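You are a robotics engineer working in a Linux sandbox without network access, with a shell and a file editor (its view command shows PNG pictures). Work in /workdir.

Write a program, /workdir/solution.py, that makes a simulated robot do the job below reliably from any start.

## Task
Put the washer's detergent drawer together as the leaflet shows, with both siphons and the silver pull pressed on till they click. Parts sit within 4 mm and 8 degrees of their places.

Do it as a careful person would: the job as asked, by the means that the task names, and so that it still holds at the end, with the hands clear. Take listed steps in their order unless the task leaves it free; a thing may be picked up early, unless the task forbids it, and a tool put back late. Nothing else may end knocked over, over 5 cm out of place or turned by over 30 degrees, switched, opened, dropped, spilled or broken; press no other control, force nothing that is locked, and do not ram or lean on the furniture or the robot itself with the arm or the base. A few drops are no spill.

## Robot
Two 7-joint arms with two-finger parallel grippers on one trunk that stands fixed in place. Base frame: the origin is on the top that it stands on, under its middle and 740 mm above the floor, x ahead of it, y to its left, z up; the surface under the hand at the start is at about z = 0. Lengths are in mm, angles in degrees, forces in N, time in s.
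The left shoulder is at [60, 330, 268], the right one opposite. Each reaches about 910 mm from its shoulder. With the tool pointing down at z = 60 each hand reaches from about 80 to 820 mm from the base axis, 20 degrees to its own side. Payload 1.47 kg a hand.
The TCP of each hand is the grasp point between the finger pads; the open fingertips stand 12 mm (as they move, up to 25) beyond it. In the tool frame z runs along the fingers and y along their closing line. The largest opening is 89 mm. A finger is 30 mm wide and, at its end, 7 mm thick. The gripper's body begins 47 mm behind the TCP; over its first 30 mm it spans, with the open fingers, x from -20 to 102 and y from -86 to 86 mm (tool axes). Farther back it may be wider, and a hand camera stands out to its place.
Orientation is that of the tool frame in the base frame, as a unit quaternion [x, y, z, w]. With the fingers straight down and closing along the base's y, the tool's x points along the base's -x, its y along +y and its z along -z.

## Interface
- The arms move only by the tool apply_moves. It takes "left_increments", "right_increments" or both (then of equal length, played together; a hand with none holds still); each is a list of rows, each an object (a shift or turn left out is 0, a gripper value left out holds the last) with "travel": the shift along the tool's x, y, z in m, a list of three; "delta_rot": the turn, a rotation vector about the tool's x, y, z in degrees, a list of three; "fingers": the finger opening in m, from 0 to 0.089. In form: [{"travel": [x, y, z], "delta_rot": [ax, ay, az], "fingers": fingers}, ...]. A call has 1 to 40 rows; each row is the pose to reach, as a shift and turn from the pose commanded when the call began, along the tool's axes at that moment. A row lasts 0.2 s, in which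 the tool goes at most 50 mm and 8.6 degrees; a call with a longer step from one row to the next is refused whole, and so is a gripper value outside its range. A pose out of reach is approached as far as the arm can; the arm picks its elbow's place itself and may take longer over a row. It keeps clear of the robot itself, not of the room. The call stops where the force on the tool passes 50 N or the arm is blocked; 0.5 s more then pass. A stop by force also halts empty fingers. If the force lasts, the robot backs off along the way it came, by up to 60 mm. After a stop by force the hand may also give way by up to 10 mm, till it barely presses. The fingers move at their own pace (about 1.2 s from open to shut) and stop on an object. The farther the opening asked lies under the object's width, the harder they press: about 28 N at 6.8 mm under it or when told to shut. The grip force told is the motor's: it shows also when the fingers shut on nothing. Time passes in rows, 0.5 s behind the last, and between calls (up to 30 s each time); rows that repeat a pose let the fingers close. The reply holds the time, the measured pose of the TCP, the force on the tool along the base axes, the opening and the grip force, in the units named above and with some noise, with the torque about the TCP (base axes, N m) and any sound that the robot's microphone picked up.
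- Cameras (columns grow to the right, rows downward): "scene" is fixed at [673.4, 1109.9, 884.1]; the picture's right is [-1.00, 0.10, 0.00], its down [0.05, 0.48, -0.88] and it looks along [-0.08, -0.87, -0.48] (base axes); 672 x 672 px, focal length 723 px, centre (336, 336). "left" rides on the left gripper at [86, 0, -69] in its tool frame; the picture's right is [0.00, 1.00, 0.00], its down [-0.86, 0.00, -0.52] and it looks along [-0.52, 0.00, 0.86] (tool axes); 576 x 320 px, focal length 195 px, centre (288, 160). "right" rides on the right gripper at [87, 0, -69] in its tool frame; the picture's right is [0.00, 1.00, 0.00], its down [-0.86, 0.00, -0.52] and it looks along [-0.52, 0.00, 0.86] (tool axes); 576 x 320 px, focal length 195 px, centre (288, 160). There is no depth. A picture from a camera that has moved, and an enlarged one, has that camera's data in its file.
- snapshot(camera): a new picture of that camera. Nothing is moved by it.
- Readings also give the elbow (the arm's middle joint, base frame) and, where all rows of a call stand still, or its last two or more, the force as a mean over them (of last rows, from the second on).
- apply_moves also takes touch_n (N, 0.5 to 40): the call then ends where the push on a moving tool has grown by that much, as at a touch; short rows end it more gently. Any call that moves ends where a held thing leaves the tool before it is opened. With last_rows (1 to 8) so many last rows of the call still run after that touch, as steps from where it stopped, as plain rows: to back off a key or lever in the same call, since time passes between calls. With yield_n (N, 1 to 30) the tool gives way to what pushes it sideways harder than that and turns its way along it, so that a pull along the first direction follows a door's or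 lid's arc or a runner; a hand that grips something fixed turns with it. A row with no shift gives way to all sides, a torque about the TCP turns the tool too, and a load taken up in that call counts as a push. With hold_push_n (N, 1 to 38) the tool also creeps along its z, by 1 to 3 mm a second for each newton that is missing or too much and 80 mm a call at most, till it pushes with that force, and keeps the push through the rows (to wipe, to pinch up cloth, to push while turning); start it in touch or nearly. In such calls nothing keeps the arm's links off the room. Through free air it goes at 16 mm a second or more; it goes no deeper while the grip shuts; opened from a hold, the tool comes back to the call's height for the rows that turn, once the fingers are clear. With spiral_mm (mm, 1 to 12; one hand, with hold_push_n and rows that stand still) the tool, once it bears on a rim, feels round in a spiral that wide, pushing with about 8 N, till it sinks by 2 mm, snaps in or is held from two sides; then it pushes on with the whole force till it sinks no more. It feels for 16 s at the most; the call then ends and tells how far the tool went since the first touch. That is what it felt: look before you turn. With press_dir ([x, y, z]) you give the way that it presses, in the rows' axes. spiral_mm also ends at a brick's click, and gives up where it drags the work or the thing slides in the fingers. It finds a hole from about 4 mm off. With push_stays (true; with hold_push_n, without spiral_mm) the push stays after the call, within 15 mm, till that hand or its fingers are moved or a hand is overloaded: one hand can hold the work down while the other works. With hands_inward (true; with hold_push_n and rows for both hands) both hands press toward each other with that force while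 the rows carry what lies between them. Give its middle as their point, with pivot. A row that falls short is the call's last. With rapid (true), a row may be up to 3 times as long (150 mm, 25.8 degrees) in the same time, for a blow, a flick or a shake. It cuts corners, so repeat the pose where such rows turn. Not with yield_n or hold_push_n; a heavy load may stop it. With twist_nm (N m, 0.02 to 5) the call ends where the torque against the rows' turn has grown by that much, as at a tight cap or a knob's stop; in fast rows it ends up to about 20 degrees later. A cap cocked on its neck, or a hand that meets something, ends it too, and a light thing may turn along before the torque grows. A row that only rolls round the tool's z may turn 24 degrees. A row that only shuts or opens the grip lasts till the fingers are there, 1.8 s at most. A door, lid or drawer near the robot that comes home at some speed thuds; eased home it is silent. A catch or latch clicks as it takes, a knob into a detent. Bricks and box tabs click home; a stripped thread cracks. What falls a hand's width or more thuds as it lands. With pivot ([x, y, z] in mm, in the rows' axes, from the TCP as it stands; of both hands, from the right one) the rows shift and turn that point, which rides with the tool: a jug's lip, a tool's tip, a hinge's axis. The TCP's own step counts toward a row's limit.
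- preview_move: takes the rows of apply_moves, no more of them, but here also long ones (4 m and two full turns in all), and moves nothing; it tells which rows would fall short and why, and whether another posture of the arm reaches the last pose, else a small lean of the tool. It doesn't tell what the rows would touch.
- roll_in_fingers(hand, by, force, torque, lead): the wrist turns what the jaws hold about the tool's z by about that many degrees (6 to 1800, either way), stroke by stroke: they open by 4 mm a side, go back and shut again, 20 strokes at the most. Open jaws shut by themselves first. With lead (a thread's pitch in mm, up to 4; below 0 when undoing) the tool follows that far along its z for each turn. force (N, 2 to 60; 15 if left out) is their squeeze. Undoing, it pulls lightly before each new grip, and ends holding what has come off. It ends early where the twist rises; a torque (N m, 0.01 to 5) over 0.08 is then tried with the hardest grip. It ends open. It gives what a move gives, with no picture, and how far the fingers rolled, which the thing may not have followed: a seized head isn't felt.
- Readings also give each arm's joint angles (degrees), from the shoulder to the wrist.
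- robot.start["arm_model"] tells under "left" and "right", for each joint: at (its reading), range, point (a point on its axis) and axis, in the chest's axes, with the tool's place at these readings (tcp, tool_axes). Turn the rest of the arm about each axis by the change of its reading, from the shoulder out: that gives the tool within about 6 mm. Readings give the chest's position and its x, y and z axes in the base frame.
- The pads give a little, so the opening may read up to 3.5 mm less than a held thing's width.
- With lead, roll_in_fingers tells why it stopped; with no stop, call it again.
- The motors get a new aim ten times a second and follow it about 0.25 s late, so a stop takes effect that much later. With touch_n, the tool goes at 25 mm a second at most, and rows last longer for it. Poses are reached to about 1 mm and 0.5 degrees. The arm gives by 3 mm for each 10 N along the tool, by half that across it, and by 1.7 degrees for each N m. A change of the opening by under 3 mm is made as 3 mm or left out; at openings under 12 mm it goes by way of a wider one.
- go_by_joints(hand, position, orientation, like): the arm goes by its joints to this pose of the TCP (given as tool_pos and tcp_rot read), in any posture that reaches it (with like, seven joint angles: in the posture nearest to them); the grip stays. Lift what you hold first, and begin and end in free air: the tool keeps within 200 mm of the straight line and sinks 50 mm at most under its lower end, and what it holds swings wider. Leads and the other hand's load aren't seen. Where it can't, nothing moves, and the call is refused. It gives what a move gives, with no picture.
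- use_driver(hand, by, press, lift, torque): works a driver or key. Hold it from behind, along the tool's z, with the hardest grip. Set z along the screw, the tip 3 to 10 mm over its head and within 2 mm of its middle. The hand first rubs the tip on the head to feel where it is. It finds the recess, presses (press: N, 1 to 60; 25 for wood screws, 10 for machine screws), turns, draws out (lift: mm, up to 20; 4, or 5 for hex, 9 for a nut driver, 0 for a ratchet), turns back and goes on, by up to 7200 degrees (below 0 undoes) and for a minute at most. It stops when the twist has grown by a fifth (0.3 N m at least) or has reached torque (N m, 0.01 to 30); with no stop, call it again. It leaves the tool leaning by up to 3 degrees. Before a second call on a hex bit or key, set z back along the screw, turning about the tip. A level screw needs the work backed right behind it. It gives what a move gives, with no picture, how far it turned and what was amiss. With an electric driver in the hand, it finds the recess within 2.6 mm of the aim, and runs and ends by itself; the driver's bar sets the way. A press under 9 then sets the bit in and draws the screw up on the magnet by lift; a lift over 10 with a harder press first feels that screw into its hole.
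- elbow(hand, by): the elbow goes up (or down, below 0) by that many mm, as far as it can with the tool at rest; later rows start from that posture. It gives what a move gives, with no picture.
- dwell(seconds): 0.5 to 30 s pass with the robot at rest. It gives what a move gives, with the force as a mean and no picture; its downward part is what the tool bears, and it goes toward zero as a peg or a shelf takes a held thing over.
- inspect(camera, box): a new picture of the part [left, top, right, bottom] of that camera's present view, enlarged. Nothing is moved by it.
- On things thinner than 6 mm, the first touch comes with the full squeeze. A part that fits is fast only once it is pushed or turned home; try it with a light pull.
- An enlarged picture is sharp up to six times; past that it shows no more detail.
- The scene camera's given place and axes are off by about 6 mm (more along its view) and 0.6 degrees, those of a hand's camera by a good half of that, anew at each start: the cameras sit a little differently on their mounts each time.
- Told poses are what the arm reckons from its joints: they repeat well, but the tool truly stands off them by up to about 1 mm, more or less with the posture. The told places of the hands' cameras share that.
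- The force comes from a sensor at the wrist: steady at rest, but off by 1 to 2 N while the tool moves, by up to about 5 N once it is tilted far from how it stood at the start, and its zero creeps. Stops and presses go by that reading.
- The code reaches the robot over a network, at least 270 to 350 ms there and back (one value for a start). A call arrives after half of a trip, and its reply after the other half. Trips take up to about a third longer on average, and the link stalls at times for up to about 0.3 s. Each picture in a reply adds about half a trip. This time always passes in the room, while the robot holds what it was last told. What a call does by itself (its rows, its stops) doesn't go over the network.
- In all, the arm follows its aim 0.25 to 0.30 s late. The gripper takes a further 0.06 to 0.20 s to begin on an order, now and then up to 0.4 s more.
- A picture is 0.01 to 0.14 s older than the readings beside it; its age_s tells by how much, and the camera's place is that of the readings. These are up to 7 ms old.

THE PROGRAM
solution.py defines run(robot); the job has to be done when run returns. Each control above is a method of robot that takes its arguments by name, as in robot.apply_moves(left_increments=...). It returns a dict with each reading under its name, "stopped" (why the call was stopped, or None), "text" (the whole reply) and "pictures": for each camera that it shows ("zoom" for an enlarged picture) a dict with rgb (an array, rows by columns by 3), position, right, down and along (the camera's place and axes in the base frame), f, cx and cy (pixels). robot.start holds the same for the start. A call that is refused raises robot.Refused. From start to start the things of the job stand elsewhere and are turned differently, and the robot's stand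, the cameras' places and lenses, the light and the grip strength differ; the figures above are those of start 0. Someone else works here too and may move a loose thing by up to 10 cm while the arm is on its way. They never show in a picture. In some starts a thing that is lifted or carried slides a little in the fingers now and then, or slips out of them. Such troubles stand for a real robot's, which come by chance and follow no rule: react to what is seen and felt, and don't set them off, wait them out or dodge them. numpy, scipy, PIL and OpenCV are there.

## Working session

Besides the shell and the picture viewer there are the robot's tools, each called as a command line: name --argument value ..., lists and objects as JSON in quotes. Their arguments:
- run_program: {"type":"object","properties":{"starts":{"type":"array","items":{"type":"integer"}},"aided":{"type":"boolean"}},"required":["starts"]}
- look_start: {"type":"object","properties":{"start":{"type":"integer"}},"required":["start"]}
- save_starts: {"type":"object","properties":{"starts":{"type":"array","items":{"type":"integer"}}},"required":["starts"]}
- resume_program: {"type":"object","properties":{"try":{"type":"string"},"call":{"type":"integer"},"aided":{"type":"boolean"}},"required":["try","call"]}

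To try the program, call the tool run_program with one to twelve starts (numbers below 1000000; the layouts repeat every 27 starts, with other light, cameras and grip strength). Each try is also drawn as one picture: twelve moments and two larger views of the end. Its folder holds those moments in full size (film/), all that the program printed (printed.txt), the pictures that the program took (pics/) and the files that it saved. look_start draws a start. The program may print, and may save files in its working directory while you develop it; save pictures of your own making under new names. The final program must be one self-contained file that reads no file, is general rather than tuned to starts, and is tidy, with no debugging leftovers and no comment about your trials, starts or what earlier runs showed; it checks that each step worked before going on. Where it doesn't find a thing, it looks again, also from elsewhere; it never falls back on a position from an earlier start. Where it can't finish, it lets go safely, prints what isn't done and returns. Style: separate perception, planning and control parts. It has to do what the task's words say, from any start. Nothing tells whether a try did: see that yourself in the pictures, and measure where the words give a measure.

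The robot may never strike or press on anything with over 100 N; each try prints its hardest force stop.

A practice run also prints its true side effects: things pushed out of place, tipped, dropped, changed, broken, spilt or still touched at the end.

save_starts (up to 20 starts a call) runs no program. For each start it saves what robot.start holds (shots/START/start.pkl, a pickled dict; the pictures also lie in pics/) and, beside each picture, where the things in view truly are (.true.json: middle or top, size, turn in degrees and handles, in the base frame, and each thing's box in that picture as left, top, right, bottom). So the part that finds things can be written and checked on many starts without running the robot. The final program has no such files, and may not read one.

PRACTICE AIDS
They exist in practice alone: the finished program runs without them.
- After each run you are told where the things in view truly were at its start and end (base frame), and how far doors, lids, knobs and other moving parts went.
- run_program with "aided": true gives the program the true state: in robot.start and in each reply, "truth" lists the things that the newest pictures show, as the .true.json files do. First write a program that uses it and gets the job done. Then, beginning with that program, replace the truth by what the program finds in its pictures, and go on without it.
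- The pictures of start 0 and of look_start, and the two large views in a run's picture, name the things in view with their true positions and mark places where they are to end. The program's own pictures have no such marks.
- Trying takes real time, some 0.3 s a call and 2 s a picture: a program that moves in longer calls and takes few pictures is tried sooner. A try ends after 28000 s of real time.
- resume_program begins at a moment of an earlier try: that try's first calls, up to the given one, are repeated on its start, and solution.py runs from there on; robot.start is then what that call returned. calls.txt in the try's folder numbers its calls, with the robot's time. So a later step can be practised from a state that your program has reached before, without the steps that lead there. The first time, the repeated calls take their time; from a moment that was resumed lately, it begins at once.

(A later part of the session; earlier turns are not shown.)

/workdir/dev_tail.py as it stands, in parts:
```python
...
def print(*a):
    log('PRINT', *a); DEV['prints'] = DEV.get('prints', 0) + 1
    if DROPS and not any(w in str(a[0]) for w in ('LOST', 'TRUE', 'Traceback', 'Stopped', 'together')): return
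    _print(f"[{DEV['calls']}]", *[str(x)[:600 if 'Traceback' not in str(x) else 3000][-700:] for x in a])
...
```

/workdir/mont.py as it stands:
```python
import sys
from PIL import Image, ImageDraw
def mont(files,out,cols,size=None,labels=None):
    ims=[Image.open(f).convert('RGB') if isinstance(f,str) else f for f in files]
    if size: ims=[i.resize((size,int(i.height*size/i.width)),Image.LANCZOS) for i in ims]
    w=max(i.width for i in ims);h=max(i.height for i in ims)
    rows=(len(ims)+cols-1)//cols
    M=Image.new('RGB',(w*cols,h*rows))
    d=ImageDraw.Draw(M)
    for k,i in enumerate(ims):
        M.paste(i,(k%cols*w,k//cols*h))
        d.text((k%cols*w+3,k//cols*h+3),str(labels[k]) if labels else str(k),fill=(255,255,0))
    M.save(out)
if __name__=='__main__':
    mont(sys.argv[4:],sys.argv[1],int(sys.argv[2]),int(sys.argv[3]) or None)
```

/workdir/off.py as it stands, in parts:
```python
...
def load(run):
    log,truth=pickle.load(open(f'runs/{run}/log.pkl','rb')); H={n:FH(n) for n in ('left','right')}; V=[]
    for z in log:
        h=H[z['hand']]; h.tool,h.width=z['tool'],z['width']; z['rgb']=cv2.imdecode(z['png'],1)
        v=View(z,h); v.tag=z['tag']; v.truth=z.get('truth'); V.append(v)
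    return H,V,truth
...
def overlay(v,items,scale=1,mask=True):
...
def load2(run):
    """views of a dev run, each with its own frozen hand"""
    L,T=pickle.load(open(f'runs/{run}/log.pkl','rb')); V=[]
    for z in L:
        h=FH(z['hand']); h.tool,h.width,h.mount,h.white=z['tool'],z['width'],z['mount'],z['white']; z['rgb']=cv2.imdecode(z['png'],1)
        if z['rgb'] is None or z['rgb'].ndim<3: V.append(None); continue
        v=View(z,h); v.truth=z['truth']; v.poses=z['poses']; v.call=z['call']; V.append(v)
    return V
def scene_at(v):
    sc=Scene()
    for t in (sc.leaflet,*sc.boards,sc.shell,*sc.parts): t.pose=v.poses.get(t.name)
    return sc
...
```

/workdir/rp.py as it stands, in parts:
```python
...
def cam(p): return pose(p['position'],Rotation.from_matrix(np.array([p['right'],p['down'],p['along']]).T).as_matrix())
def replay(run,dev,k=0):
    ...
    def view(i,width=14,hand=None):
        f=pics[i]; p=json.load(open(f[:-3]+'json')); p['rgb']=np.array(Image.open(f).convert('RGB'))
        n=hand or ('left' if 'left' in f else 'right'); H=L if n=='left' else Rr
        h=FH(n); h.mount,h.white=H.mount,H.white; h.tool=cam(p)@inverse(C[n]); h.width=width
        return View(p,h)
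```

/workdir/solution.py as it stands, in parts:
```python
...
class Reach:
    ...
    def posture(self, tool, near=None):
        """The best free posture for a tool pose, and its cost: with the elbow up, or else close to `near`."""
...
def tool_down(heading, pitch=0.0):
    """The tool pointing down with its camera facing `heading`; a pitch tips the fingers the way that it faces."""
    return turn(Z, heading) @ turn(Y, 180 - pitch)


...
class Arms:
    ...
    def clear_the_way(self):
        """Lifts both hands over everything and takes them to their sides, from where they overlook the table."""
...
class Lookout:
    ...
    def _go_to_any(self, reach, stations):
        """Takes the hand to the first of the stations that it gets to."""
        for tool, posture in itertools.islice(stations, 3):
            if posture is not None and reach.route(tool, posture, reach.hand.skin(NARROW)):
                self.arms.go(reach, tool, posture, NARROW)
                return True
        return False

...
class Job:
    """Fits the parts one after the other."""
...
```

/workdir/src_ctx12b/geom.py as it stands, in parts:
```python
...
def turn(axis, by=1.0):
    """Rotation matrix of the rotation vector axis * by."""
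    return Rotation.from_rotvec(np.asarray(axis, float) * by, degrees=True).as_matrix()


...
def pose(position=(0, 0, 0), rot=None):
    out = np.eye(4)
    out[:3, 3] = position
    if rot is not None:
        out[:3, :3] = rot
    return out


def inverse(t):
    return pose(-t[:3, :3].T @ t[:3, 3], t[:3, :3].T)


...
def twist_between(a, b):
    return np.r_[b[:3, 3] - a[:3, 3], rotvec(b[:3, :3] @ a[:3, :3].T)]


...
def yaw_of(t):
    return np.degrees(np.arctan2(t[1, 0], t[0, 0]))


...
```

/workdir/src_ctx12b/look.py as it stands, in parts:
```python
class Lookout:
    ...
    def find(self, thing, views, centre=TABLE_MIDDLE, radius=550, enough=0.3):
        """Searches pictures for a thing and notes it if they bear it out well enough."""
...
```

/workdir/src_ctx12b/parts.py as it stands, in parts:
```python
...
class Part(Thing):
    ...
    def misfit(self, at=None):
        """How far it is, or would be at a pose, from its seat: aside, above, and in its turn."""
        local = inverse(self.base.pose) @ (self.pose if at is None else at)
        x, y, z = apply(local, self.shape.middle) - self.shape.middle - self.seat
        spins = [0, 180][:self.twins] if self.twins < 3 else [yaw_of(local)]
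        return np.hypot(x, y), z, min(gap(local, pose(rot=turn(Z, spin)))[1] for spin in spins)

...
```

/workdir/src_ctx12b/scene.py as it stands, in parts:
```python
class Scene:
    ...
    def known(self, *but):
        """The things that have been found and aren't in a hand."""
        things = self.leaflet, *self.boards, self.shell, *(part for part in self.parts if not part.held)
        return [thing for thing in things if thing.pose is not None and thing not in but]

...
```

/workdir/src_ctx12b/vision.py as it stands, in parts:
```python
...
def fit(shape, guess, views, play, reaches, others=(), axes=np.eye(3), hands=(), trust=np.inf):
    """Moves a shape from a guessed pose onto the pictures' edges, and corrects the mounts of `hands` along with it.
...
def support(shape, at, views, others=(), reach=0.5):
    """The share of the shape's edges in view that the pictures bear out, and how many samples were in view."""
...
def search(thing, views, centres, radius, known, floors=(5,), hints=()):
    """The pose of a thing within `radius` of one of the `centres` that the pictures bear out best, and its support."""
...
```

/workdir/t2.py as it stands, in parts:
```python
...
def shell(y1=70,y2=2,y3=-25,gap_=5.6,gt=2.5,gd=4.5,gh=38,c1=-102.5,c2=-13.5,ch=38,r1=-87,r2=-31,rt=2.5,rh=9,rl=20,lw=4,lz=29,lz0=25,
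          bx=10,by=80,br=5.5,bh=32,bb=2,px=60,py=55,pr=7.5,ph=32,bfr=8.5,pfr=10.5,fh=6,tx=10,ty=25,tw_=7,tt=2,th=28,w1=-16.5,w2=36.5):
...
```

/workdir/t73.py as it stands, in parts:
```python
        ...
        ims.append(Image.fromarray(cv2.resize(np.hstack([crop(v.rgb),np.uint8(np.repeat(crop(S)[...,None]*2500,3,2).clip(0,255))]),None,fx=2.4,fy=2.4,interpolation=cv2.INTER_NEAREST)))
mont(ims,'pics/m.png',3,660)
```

```bash
cd /workdir; export OMP_NUM_THREADS=1 OPENBLAS_NUM_THREADS=1; cat > t76.py <<'E'
exec(open('rp.py').read())
def log(*a): pass
ims=[]
for s,(x,y,yaw) in ((1033,(521,-23,96)),(1038,(524,32,102))):
    replay(f'038_start{s}',f'039_start{s}',9)
    ids=sorted(pics)[-4:]; V=[view(i) for i in ids]
    sc.shell.pose=pose((x,y,0),turn(Z,yaw))
    for p in sc.parts: p.pose=p.base.pose@pose(p.seat); p.fitted=True; p.tried=[np.eye(4)]
    print(s,ids,job.lookout.find(sc.shell,V,sc.shell.middle,20),sc.shell.middle,yaw_of(sc.shell.pose))
    for p in sc.parts:
        o=sc.known(p); p.pose=fit(p.shape,p.pose,V,(2,2,3,2,2,2),(3,2,1.4,1,0.7,0.5),o)
        print('  ',p.name,'%.2f %.0f'%support(p.shape,p.pose,V,o),np.round(p.misfit(),1),[round(support(p.shape,p.pose,[v],o)[0],2) for v in V])
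    ims+=[Image.fromarray(v.rgb) for v in V]
mont(ims,'pics/m.png',4,480,list(range(8)))
E
python t76.py; grep -h FINAL runs/03[569]*/log.txt | awk '{print $5,$6,$8}' | sort -k3 -n | head -12
```

```text
1033 [680, 682, 684, 686] 0.4839221549127993 [521.77 -21.81  20.  ] 96.5449616833038
   pink siphon 0.62 380 [0.2 1.7 0.1] [np.float64(0.53), np.float64(0.49), np.float64(0.73), np.float64(0.65)]
   blue siphon 0.61 369 [1.3 1.5 2.7] [np.float64(0.56), np.float64(0.57), np.float64(0.61), np.float64(0.64)]
   release catch 0.61 351 [0.4 2.3 1.1] [np.float64(0.61), np.float64(0.52), np.float64(0.69), np.float64(0.48)]
   orange flap 0.70 222 [0.3 1.9 1.6] [np.float64(0.68), np.float64(0.72), np.float64(0.64), np.float64(0.58)]
   teal flap 0.70 238 [0.8 2.  0.9] [np.float64(0.66), np.float64(0.69), np.float64(0.66), np.float64(0.55)]
   dark sieve 0.57 298 [0.2 0.4 0.6] [np.float64(0.51), np.float64(0.58), np.float64(0.27), np.float64(0.59)]
   slotted cover 0.66 361 [0.9 4.1 1.9] [np.float64(0.67), np.float64(0.66), np.float64(0.59), np.float64(0.64)]
   gel cup 0.60 245 [0.8 1.1 0.1] [np.float64(0.74), np.float64(0.54), np.float64(0.51), np.float64(0.5)]
   front panel 0.60 180 [1.2 2.2 0.6] [0.0, 0.0, np.float64(0.58), np.float64(0.59)]
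   silver pull 0.59 247 [ 1.  -0.1  1.8] [0.0, 0.0, np.float64(0.49), np.float64(0.65)]
1038 [724, 726, 729, 731] 0.5358978003312037 [523.11  31.99  20.  ] 102.69945157792657
   pink siphon 0.65 173 [ 1.1 -0.2  1.5] [np.float64(0.65), np.float64(0.62), 0.0, np.float64(0.54)]
   blue siphon 0.66 215 [0.6 0.2 1.4] [np.float64(0.68), np.float64(0.39), np.float64(0.52), np.float64(0.65)]
   release catch 0.68 347 [1.1 0.5 1.9] [np.float64(0.7), np.float64(0.67), np.float64(0.63), np.float64(0.56)]
   orange flap 0.69 228 [1.  1.1 0.1] [np.float64(0.61), np.float64(0.69), np.float64(0.58), np.float64(0.7)]
   teal flap 0.69 289 [0.8 1.1 0.3] [np.float64(0.64), np.float64(0.63), np.float64(0.72), np.float64(0.65)]
   dark sieve 0.63 189 [0.3 0.3 0.7] [0.0, 0.0, np.float64(0.68), np.float64(0.57)]
   slotted cover 0.70 467 [0.2 0.9 1.2] [np.float64(0.8), np.float64(0.74), np.float64(0.6), np.float64(0.58)]
   gel cup 0.56 396 [0.7 2.8 1. ] [np.float64(0.59), np.float64(0.57), np.float64(0.55), np.float64(0.46)]
   front panel 0.56 476 [1.2 1.5 1.4] [np.float64(0.55), np.float64(0.52), np.float64(0.55), np.float64(0.55)]
   silver pull 0.65 447 [ 0.6 -0.5  4.1] [np.float64(0.5), np.float64(0.68), np.float64(0.67), np.float64(0.68)]
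silver pull 0.49
dark sieve 0.50
gel cup 0.52
front panel 0.54
front panel 0.56
blue siphon 0.57
blue siphon 0.57
front panel 0.57
front panel 0.57
front panel 0.57
gel cup 0.57
release catch 0.57
```

```bash
cd /workdir; export OMP_NUM_THREADS=1 OPENBLAS_NUM_THREADS=1; grep -h "PRINT The" runs/02[1-9]*/log.txt runs/03*/log.txt | sed 's/.*PRINT //; s/ in row.*//' | grep -v "dev drop\|put together" | sort | uniq -c | sort -rn | head -30; grep -h -B1 -A2 SPIRAL runs/0[23]*/log.txt | cut -c1-170 | head -60; python - <<'E'
exec(open('off.py').read())
V=load2('039_start1039')
ims=[]
for i in (65,66,74):
    ims.append(Image.fromarray(V[i].rgb))
for i in (65,66,74):
    sc=scene_at(V[i]); p=sc.parts[2]; ims.append(overlay(V[i],[(p.shape,p.pose)],mask=False))
mont(ims,'pics/m.png',3,560,list(range(6)))
E
```

```text
     24 The blue siphon: it can't be taken hold of.
     13 The silver pull: the front panel has moved.
     10 The silver pull: the silver pull isn't to be seen.
     10 The silver pull: it can't be taken hold of.
      8 The teal flap: the lift was stopped
      6 The silver pull: the front panel isn't to be seen.
      6 The front panel: the front panel isn't to be seen.
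      5 The silver pull: it is no longer there.
      5 The gel cup: it doesn't find its way in.
      5 The blue siphon: the approach was stopped
      4 The orange flap: the lift was stopped
      3 The teal flap: the fingers missed it.
      3 The silver pull: the other hand's fingers met something.
      3 The release catch: the release catch isn't to be seen.
      3 The release catch: the arm finds no way there.
      3 The release catch: the approach was stopped
      3 The release catch: it doesn't find its way in.
      3 The pink siphon: the swing was stopped (left hand): the held thing left the tool; the commanded pose is now the measured one.
      3 The dark sieve: the lift was stopped
      3 The dark sieve: the dark sieve isn't to be seen.
      2 The silver pull: the swing was stopped (left hand): the arm was blocked (upper arm on something outside); the commanded pose is now the measured one.
      2 The silver pull: the other hand doesn't see it.
      2 The silver pull: the lift was stopped
      2 The release catch: the shell has moved.
      2 The release catch: the lift was stopped
      2 The pink siphon: dev set down.
      2 The front panel: the lift was stopped
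      2 The blue siphon: the swing was stopped (left hand): the held thing left the tool; the commanded pose is now the measured one.
      2 The blue siphon: dev set down.
      1 The teal flap: dev set down.
[685 v245 1272s] SOUND heard snap
[685 v245 1272s] SPIRAL 0.78 stopped in row 2 (left hand): it sank and bears again, or is held from two sides; the commanded pose is now the measured one [-0.88 0.27 -0.7
[690 v246 1279s] glance silver pull 0.71 [ 0.35 -0.44 0.62 0.31 0.18 -0.02] |T d=[-0.3 -0. 5.5] tilt 1/2 dyaw 0.1
[691 v246 1282s] settled 1 [0.33 0.01 0.66]
--
[464 v161 845s] SOUND heard snap
[464 v161 845s] SPIRAL -1.17 stopped in row 2 (right hand): it sank and bears again, or is held from two sides; the commanded pose is now the measured one [-1.63 -0.35 1.
[469 v162 852s] glance silver pull 0.69 [0.62 0.74 2.48 0.11 0.24 0.41] |T d=[-0.9 -0.3 2.1] tilt 2/2 dyaw -0.1
[470 v162 854s] settled 1 [0.3 0.03 0.41]
--
[479 v163 942s] in 6.30 True [0.2 1. 2.3] [-0.67 -0.4 -6.3 -0.1 -0.06 -0.05]
[480 v163 957s] SPIRAL -3.19 stopped in row 2 (right hand): it sank and bears again, or is held from two sides; the commanded pose is now the measured one [ 1.19 0.41 3.1
[487 v164 968s] glance silver pull 0.84 [-1.13 -0.18 0.27 -0.35 0.25 0.37] |T d=[ 0.7 -0.2 0.1] tilt 2/2 dyaw -0.5
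[488 v164 970s] settled 1 [0.04 0.1 0.55]
--
[493 v164 964s] SOUND heard snap
[493 v164 964s] SPIRAL -1.74 stopped in row 2 (left hand): it sank and bears again, or is held from two sides; the commanded pose is now the measured one [-0.11 -3.22 1.7
[500 v165 978s] glance silver pull 0.67 [ 0.52 1.19 1.28 0.62 -0.38 -0.15] |T d=[-0.1 -1.2 1.1] tilt 2/2 dyaw -0.5
[501 v165 980s] settled 1 [0.27 0.11 0.08]
--
[616 v214 1355s] SHIFT detergent drawer shell [537.00 -265.00 20.00] [537.00 -258.00 20.00]
[617 v214 1355s] SPIRAL -2.03 None [ 0.22 -1.38 2.03 -1.54 -0.83 3.43]
[624 v215 1366s] glance silver pull 0.73 [-1.25 0.41 -1.39 1.36 0.87 -1.6 ] |T d=[-1.2 -1.7 -1. ] tilt 2/2 dyaw 1.0
[625 v215 1369s] settled 1 [0.3 0.36 0.04]
--
[582 v193 1088s] SOUND heard snap
[582 v193 1088s] SPIRAL 1.15 [-0.41 0.35 -1.15 -0.14 -0.61 0.29]
[587 v194 1095s] glance silver pull 0.81 [ 0.59 -0.19 0.43 0.21 0.04 -0.11] |T d=[-0.4 0.9 1.9] tilt 1/2 dyaw 0.1
[588 v194 1098s] settled 1 [0.41 0.05 0.3 ]
--
[653 v221 1309s] SHIFT detergent drawer shell [538.00 -266.00 20.00] [535.00 -269.00 20.00]
[654 v221 1309s] SPIRAL -2.73 [ 0.3 3.88 2.73 0.27 -0.38 -0.51]
[659 v222 1317s] glance silver pull 0.53 [-0.59 0.03 3.1 -0.04 -0.25 0.29] |T d=[2.5 4.3 1.1] tilt 2/2 dyaw 0.3
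[660 v222 1320s] settled 1 [0.62 0.25 0.11]
```

View /workdir/pics/m.png

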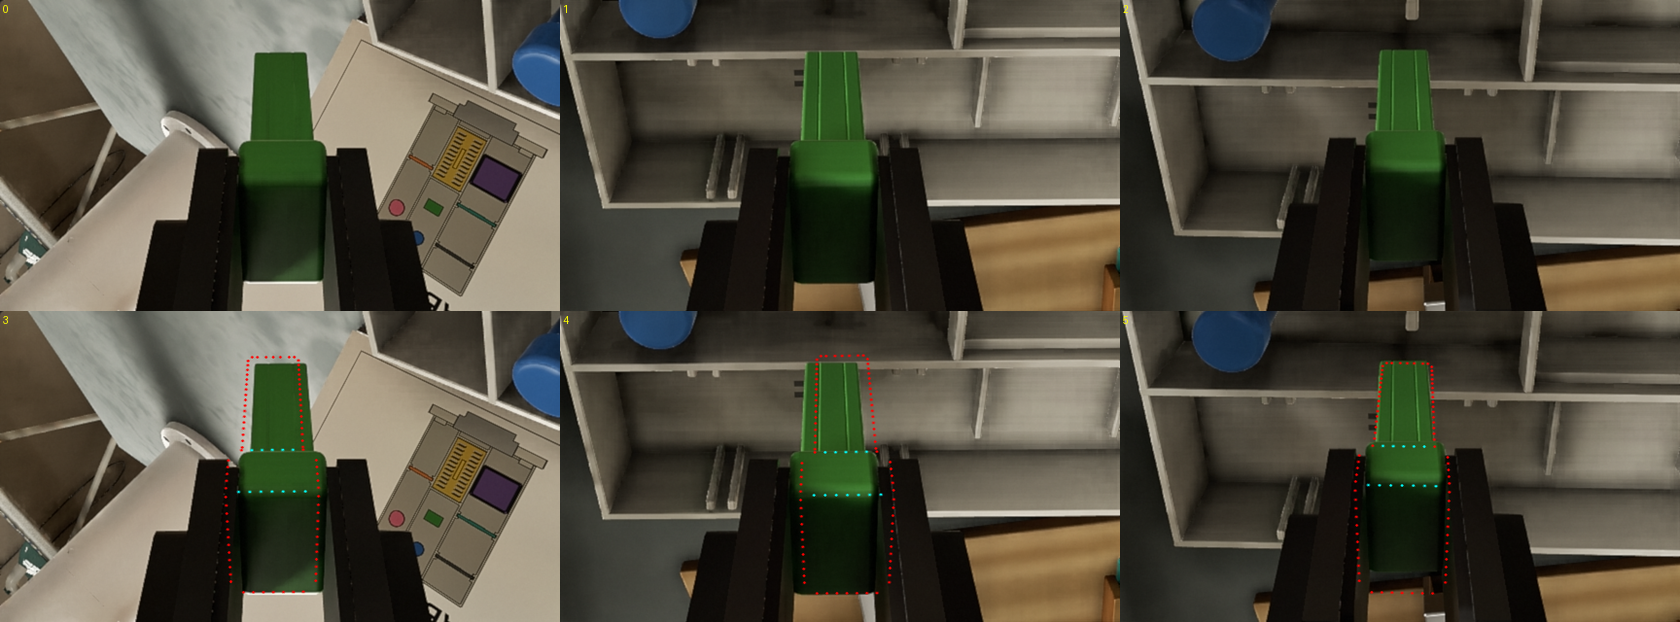

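```bash
cd /workdir; export OMP_NUM_THREADS=1 OPENBLAS_NUM_THREADS=1; cat > t77.py <<'E'
exec(open('rp.py').read())
import re
allv=[]
for r in sorted(glob.glob('runs/03[5-9]*/log.pkl')):
    L,T=pickle.load(open(r,'rb')); txt=open(r[:-3]+'txt').read()
    C={}
    for i,z in enumerate(L):
        c=inverse(z['tool'])@cam(z); C.setdefault(z['hand'],c)
        tw=twist_between(C[z['hand']],c)
        if i>1: allv.append(np.linalg.norm(tw[:3]))
        if np.linalg.norm(tw[:3])>0.7:
            m=re.search(rf'v{i} \d+s\] (\w+ \S+)',txt); print(r[5:18],i,z['hand'],np.round(tw,1),m and m[1])
print(np.percentile(allv,[50,90,99]))
E
python t77.py | tail -70
```

```text
039_start1039 152 right [-1.5 -0.8 -0.1  0.  -0.1 -0.1] None
039_start1039 153 right [-1.7 -0.7  0.6  0.1 -0.1 -0.1] None
039_start1039 156 left [ 0.7 -0.3 -0.2 -0.  -0.1  0.1] recheck leaflet
039_start1039 157 right [-0.3  1.5 -0.3 -0.1 -0.  -0. ] in view
039_start1039 158 right [-0.7  0.9 -0.1 -0.1 -0.  -0.1] held 0.83
039_start1039 159 right [-0.4  1.1 -0.1 -0.1 -0.   0. ] held 0.75
039_start1039 160 right [-0.2  0.9 -0.1 -0.  -0.   0. ] follow shell
039_start1039 161 right [-0.3  1.1  0.  -0.1 -0.1  0. ] held 0.74
039_start1039 162 right [-0.4  1.1 -0.1 -0.1 -0.1  0. ] follow shell
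039_start1039 163 right [-0.6  1.  -0.3 -0.1  0.  -0. ] follow shell
039_start1039 164 right [-0.5  1.1 -0.1 -0.1  0.  -0. ] glance dark
039_start1039 167 left [-0.3 -0.8 -0.1 -0.1 -0.1  0. ] find slotted
039_start1039 168 left [-0.4 -0.9 -0.1 -0.1 -0.1  0. ] None
039_start1039 169 right [-1.4  0.1  0.  -0.3 -0.  -0.1] recheck leaflet
039_start1039 171 left [ 0.2 -0.9 -0.6 -0.2 -0.  -0. ] held 0.76
039_start1039 172 left [-0.2 -0.9 -0.1 -0.2 -0.1  0. ] held 0.82
039_start1039 173 left [-0.1 -1.  -0.  -0.2 -0.2  0. ] follow shell
039_start1039 174 left [-0.5 -0.9 -0.3 -0.1 -0.1  0. ] held 0.77
039_start1039 175 left [-0.5 -0.8 -0.5 -0.1 -0.1  0. ] follow shell
039_start1039 176 left [-0.3 -0.9  0.4 -0.1 -0.   0. ] follow shell
039_start1039 177 left [-0.3 -0.9  0.6 -0.1 -0.1  0. ] glance slotted
039_start1039 178 left [-0.4 -0.7 -0.4 -0.1  0.  -0. ] None
039_start1039 180 left [ 0.1 -0.8 -0.2 -0.1 -0.1  0.1] find gel
039_start1039 181 left [ 0.1 -0.7 -0.1 -0.1 -0.1  0.1] None
039_start1039 182 right [-1.5  0.   0.  -0.3 -0.  -0.2] recheck leaflet
039_start1039 183 left [-0.3 -0.7 -0.5 -0.2  0.   0. ] in view
039_start1039 184 left [-0.4 -0.8  0.1 -0.2 -0.1  0. ] held 0.72
039_start1039 185 left [-0.9 -0.5 -0.  -0.2 -0.   0.1] held 0.78
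039_start1039 186 left [-1.  -0.5 -0.1 -0.2 -0.   0.1] follow shell
039_start1039 189 left [-0.6 -0.6 -0.6 -0.2  0.1 -0. ] follow shell
039_start1039 190 left [-0.6 -0.6 -0.4 -0.2  0.1 -0. ] glance gel
039_start1039 191 right [-0.7  0.8 -0.2 -0.2 -0.1 -0.1] None
039_start1039 192 right [-1.3  1.3 -0.4 -0.2 -0.1 -0. ] None
039_start1039 193 right [-0.9  0.6 -0.3 -0.2  0.  -0. ] find front
039_start1039 194 right [-1.6  0.3 -0.3 -0.2  0.1 -0.1] None
039_start1039 196 right [-1.2  1.2 -0.7 -0.1  0.  -0.1] in view
039_start1039 197 right [-1.3  1.  -0.3 -0.2 -0.  -0.1] held 0.69
039_start1039 198 right [-1.6 -0.5 -0.8  0.  -0.1  0.1] held 0.63
039_start1039 199 right [-1.6 -0.5 -0.5  0.  -0.1  0.1] follow shell
039_start1039 200 right [-1.1 -0.7 -0.5  0.  -0.1 -0.1] held 0.61
039_start1039 201 right [-1.1 -0.7 -0.6  0.  -0.1 -0.1] follow shell
039_start1039 202 right [-1.9 -0.7 -0.2 -0.  -0.  -0.1] held 0.60
039_start1039 203 right [-1.9 -0.7 -0.4 -0.  -0.  -0.1] follow shell
039_start1039 204 right [-1.6 -0.6 -0.7 -0.1 -0.1 -0. ] held 0.59
039_start1039 205 right [-1.6 -0.6 -0.8 -0.1 -0.1 -0. ] follow shell
039_start1039 206 right [-1.2 -0.3 -0.2 -0.  -0.2 -0.1] follow shell
039_start1039 207 right [-1.3 -0.4  0.1  0.  -0.2 -0.1] glance front
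039_start1039 208 right [-1.4 -0.7 -0.4  0.  -0.1 -0. ] None
039_start1039 209 right [-1.3 -0.5  0.2  0.1 -0.1  0. ] None
039_start1039 210 right [-1.2 -0.7 -0.3  0.  -0.  -0.1] find silver
039_start1039 211 right [-1.3 -0.8 -0.3 -0.  -0.  -0.1] None
039_start1039 213 right [-1.4 -0.7  0.3  0.1 -0.1 -0. ] in view
039_start1039 214 right [-1.1 -0.6 -0.1  0.  -0.1 -0.1] held 0.68
039_start1039 215 right [-1.5 -0.9 -1.  -0.1 -0.  -0.1] held 0.76
039_start1039 216 right [-1.5 -0.6 -0.8 -0.  -0.  -0.1] follow shell
039_start1039 217 right [-1.6 -0.6 -0.2  0.  -0.1 -0.1] held 0.74
039_start1039 218 right [-1.5 -0.5 -0.3  0.  -0.1 -0.1] follow shell
039_start1039 219 right [-1.4 -0.8 -0.2  0.  -0.2 -0.1] glance silver
039_start1039 220 right [-1.2 -0.5 -0.1  0.  -0.2 -0.1] follow shell
039_start1039 221 right [-1.2 -0.5  0.2  0.  -0.2 -0.1] glance silver
039_start1039 222 right [-1.5 -1.  -0.2  0.  -0.2 -0.1] None
039_start1039 224 right [ 0.   0.8 -0.5 -0.1  0.1 -0.1] find silver
039_start1039 225 right [ 0.1  0.8 -0.5 -0.1  0.1 -0.1] None
039_start1039 228 right [-0.1  0.8 -0.4 -0.   0.  -0.1] None
039_start1039 229 right [-1.1 -1.1 -0.9  0.  -0.1 -0. ] find shell
039_start1039 230 right [-1.1 -1.1 -0.9  0.  -0.1 -0. ] None
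039_start1039 232 right [-1.  -0.7 -0.4  0.1 -0.1 -0.1] None
039_start1039 233 right [-0.1 -0.4 -0.6  0.   0.   0. ] None
039_start1039 234 right [-0.3  1.1 -0.4 -0.1  0.1  0. ] None
[1.   1.83 2.43]
```

```bash
cd /workdir; export OMP_NUM_THREADS=1 OPENBLAS_NUM_THREADS=1; cat > t78.py <<'E'
exec(open('rp.py').read())
for r in sorted(glob.glob('runs/03[69]*/log.pkl')):
    L,T=pickle.load(open(r,'rb'))
    for n in ('left','right'):
        Zs=[z for z in L[2:] if z['hand']==n]
        tools=np.array([z['tool'] for z in Zs]); cams=np.array([cam(z) for z in Zs])
        b=(cams[:,:3,3]-tools[:,:3,3]).ravel()
        A1=tools[:,:3,:3].reshape(-1,3); A2=np.c_[A1,np.tile(np.eye(3),(len(Zs),1))]
        out=[]
        for A in (A1,A2):
            x=np.linalg.lstsq(A,b,rcond=None)[0]; res=np.linalg.norm((A@x-b).reshape(-1,3),axis=1); out.append(f"{np.round(x,1)} res med {np.median(res):.2f} p90 {np.percentile(res,90):.2f}")
        print(r[5:18],n,*out,sep=' | ')
L,T=pickle.load(open('runs/039_start1039/log.pkl','rb'))
for i in range(60,68):
    z=L[i]; print(i,z['hand'],(inverse(z['tool'])@cam(z))[:3,3],z['tool'][:3,3],z['tool'][:3,2],z['tool'][:3,0], z.get('age_s'))
print([k for k in z])
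E
python t78.py
```

```text
036_start1004 | left | [ 86.7   0.1 -69.1] res med 0.60 p90 1.16 | [ 86.6   0.2 -69.4   0.5  -0.1  -0.4] res med 0.45 p90 0.86
036_start1004 | right | [ 86.5  -0.1 -68.8] res med 0.83 p90 1.40 | [ 86.7   0.  -68.9  -0.1   0.8  -0. ] res med 0.42 p90 0.85
036_start1008 | left | [ 86.7  -0.1 -69.2] res med 0.54 p90 0.98 | [ 86.6  -0.  -69.4  -0.2   0.3  -0.3] res med 0.38 p90 0.76
036_start1008 | right | [ 86.7   0.5 -68.8] res med 0.94 p90 1.35 | [ 86.6  -0.  -69.3  -0.3  -0.9  -0.6] res med 0.44 p90 0.80
036_start1019 | left | [ 86.5   0.3 -69.2] res med 0.58 p90 0.93 | [ 86.6   0.1 -69.2   0.2  -0.4   0. ] res med 0.60 p90 0.83
036_start1019 | right | [ 86.9   0.1 -68.9] res med 0.82 p90 1.27 | [ 86.7   0.  -69.3   0.7   0.3  -0.5] res med 0.40 p90 0.78
036_start1022 | left | [ 86.6   0.1 -69.1] res med 0.53 p90 0.89 | [ 86.6   0.1 -69.2  -0.3  -0.2  -0.1] res med 0.43 p90 0.79
036_start1022 | right | [ 86.9   0.1 -68.8] res med 0.88 p90 1.20 | [ 86.7   0.  -69.1   0.6  -0.5  -0.3] res med 0.38 p90 0.73
039_start1033 | left | [ 86.7   0.1 -69.1] res med 0.47 p90 0.80 | [ 86.6   0.1 -69.1   0.3  -0.   -0.1] res med 0.40 p90 0.61
039_start1033 | right | [ 86.4  -0.1 -68.8] res med 0.71 p90 1.27 | [ 86.7  -0.  -69.1  -0.2   0.7  -0.3] res med 0.44 p90 0.96
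039_start1035 | left | [ 86.6  -0.  -69.1] res med 0.60 p90 0.90 | [ 86.7  -0.  -69.1  -0.4  -0.1  -0. ] res med 0.45 p90 0.70
039_start1035 | right | [ 87.1   0.3 -68.7] res med 0.81 p90 1.64 | [ 86.7   0.1 -69.3   0.7  -0.7  -0.6] res med 0.40 p90 0.77
039_start1038 | left | [ 86.5   0.1 -69. ] res med 0.56 p90 0.91 | [ 86.7  -0.  -69.1  -0.3   0.3  -0. ] res med 0.39 p90 0.84
039_start1038 | right | [ 87.1   0.5 -68.7] res med 0.74 p90 1.48 | [ 86.6   0.  -69.4  -0.2  -1.   -0.7] res med 0.46 p90 0.70
039_start1039 | left | [ 86.7  -0.  -69.1] res med 0.59 p90 0.85 | [ 86.7   0.  -69.3   0.    0.4  -0.3] res med 0.41 p90 0.73
039_start1039 | right | [ 86.4  -0.2 -68.7] res med 0.88 p90 1.46 | [ 86.6  -0.  -69.2  -0.8  -0.5  -0.5] res med 0.44 p90 0.80
60 right [ 86.76   0.21 -68.5 ] [ 320.1 -480.   359.9] [ 0.01  0.   -1.  ] [ 0.42 -0.91  0.  ] 0.048
61 left [ 85.96  -0.15 -68.82] [540.7 112.1  52.3] [ 0.05 -0.04 -1.  ] [ 0.51 -0.86  0.06] 0.04
62 left [ 86.56  -0.12 -69.34] [540.9 113.   72.4] [ 0.04 -0.03 -1.  ] [ 0.5  -0.87  0.05] 0.033
63 left [ 86.57  -0.23 -69.28] [453.5  17.8 133.1] [-0.24 -0.71 -0.66] [ 0.25 -0.71  0.66] 0.025
64 right [ 86.36   1.1  -69.55] [462.5 -39.6 159.7] [-0.24  0.71 -0.66] [ 0.94 -0.01 -0.35] 0.041
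65 right [ 86.14   1.12 -68.72] [458.6 -29.  150.1] [-0.22  0.7  -0.68] [ 0.94 -0.03 -0.33] 0.028
66 right [ 85.86  -0.27 -68.74] [470.7 -23.2 160.7] [ 0.   -0.02 -1.  ] [-0.    1.   -0.02] 0.039
67 right [ 85.86  -0.17 -68.74] [470.7 -23.2 160.7] [ 0.   -0.02 -1.  ] [-0.    1.   -0.02] 0.034
['position', 'right', 'down', 'along', 'f', 'cx', 'cy', 'age_s', 'png', 'hand', 'tool', 'width', 'mount', 'white', 'call', 'truth', 'poses']
```

```bash
cd /workdir; python build.py final >/dev/null; cat >> solution.py <<'E'


def run(robot):
    np.set_printoptions(precision=2, suppress=True)
    job = Job(robot)
    job.arms.clear_the_way()
    hand = job.arms.hands[1]
    reach = job.arms.reach(hand)
    def cam(p): return pose(p['position'], Rotation.from_matrix(np.array([p['right'], p['down'], p['along']]).T).as_matrix())
    def told(r): return pose(r['right_tool_pos'], Rotation.from_quat(r['right_tcp_rot']).as_matrix())
    first = True
    for x, y, z, h, p in ((520, -200, 330, 0, 0), (520, -200, 330, 90, 0), (520, -200, 330, 180, 0), (520, -200, 330, 180, 30), (650, -100, 300, 180, 0), (520, -200, 330, 180, 0)):
        tool = pose((x, y, z), tool_down(h, p))
        if not job.lookout._go_to_any(reach, [(tool, reach.posture(tool)[0])]): continue
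        r = robot.snapshot(camera='right')
        if first: print(sorted(r)); first = False
        c = cam(r['pictures']['right']); out = [(inverse(hand.tool) @ c)[:3, 3]]
        if 'right_tool_pos' in r: out.append((inverse(told(r)) @ c)[:3, 3])
        d = robot.dwell(seconds=1.5); r = robot.snapshot(camera='right'); c2 = cam(r['pictures']['right'])
        print(h, p, *out, (inverse(told(d)) @ c2)[:3, 3], 'moved', (c2 - c)[:3, 3], (told(d) - hand.tool)[:3, 3])
E
```

```text
(no output)
```

run_program --starts '[1039]' --aided true

```text
start 1039: the program ran to its end; ended at 62 s after 32 calls; force stops 0; side effects: none; picture: runs/040_start1039/film.png
truly, at the start (base frame, mm): detergent drawer shell middle [498.0, -35.0, 20.0], turned 90.0 degrees; teal flap middle [610.0, -209.0, 35.0], turned 99.0 degrees; dark sieve middle [626.0, -308.0, 35.0], turned 99.0 degrees; orange flap middle [615.0, 195.0, 35.0], turned 90.0 degrees; gel cup middle [449.0, 219.0, 32.0], turned 144.0 degrees; slotted cover middle [455.0, 295.0, 27.0], turned 90.0 degrees; release catch middle [545.0, 108.0, 7.0], turned 30.0 degrees; drawer front panel middle [542.0, -372.0, 43.0], turned -52.0 degrees; blue siphon middle [608.0, 300.0, 18.0], turned 129.0 degrees; pink siphon middle [580.0, 233.0, 20.0], turned -43.0 degrees; silver drawer pull middle [504.0, -212.0, 19.0], turned 100.0 degrees; detergent drawer leaflet middle [235.0, -108.0, 133.0], turned 85.0 degrees; panel board middle [544.0, -271.0, 11.0], turned 99.0 degrees; insert board middle [530.0, 245.0, 11.0], turned 90.0 degrees
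truly, at the end (base frame, mm): detergent drawer shell middle [498.0, -35.0, 20.0], turned 90.0 degrees; teal flap middle [610.0, -209.0, 35.0], turned 99.0 degrees; dark sieve middle [626.0, -308.0, 35.0], turned 99.0 degrees; orange flap middle [615.0, 195.0, 35.0], turned 90.0 degrees; gel cup middle [449.0, 219.0, 32.0], turned 144.0 degrees; slotted cover middle [455.0, 295.0, 27.0], turned 90.0 degrees; release catch middle [545.0, 108.0, 7.0], turned 30.0 degrees; drawer front panel middle [542.0, -372.0, 43.0], turned -52.0 degrees; blue siphon middle [608.0, 300.0, 18.0], turned 129.0 degrees; pink siphon middle [580.0, 233.0, 20.0], turned -43.0 degrees; silver drawer pull middle [504.0, -212.0, 19.0], turned 100.0 degrees; panel board middle [544.0, -271.0, 11.0], turned 99.0 degrees; detergent drawer leaflet middle [235.0, -108.0, 133.0], turned 85.0 degrees; insert board middle [530.0, 245.0, 11.0], turned 90.0 degrees
['pictures', 'stopped', 'taken', 'text', 'truth']
0 0 [ 87.88  -0.14 -68.75] [ 87.87  -0.54 -68.75] moved [-0.1  0.   0. ] [-0.1  0.4  0. ]
90 0 [ 87.1    0.85 -68.85] [ 87.1    0.85 -68.95] moved [0.  0.1 0.1] [0.  0.1 0. ]
180 0 [ 85.66   0.87 -68.47] [ 85.56   0.77 -68.47] moved [0. 0. 0.] [ 0.1 -0.1  0. ]
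180 30 [ 86.41   0.71 -68.52] [ 86.46   0.41 -68.3 ] moved [-0.1  0.   0.1] [ 0.  -0.1  0.1]
180 0 [ 85.15   0.74 -68.98] [ 85.49   0.8  -68.71] moved [ 0.  -0.2  0.3] [-0.2  0.   0.4]
180 0 [ 85.9    0.35 -69.  ] [ 85.8    0.86 -68.7 ] moved [0.1 0.1 0.2] [0.2 0.3 0.5]
```

```bash
cd /workdir && python build.py final && cmp solution.py final_ctx12b.py && echo same && wc -l src/*.py solution.py && ls runs | tail -20
```

```text
2498 lines
same
   212 src/geom.py
   404 src/grasp.py
   206 src/hand.py
   325 src/job.py
    89 src/kin.py
   229 src/look.py
   265 src/parts.py
   178 src/room.py
   126 src/scene.py
   498 src/vision.py
  2498 solution.py
  5030 total
036_start1008
036_start1019
036_start1022
037_start1004
038_start1032
038_start1033
038_start1034
038_start1035
038_start1036
038_start1037
038_start1038
038_start1039
038_start1040
038_start1046
039_start1033
039_start1035
039_start1038
039_start1039
040_start1039
tmp
```

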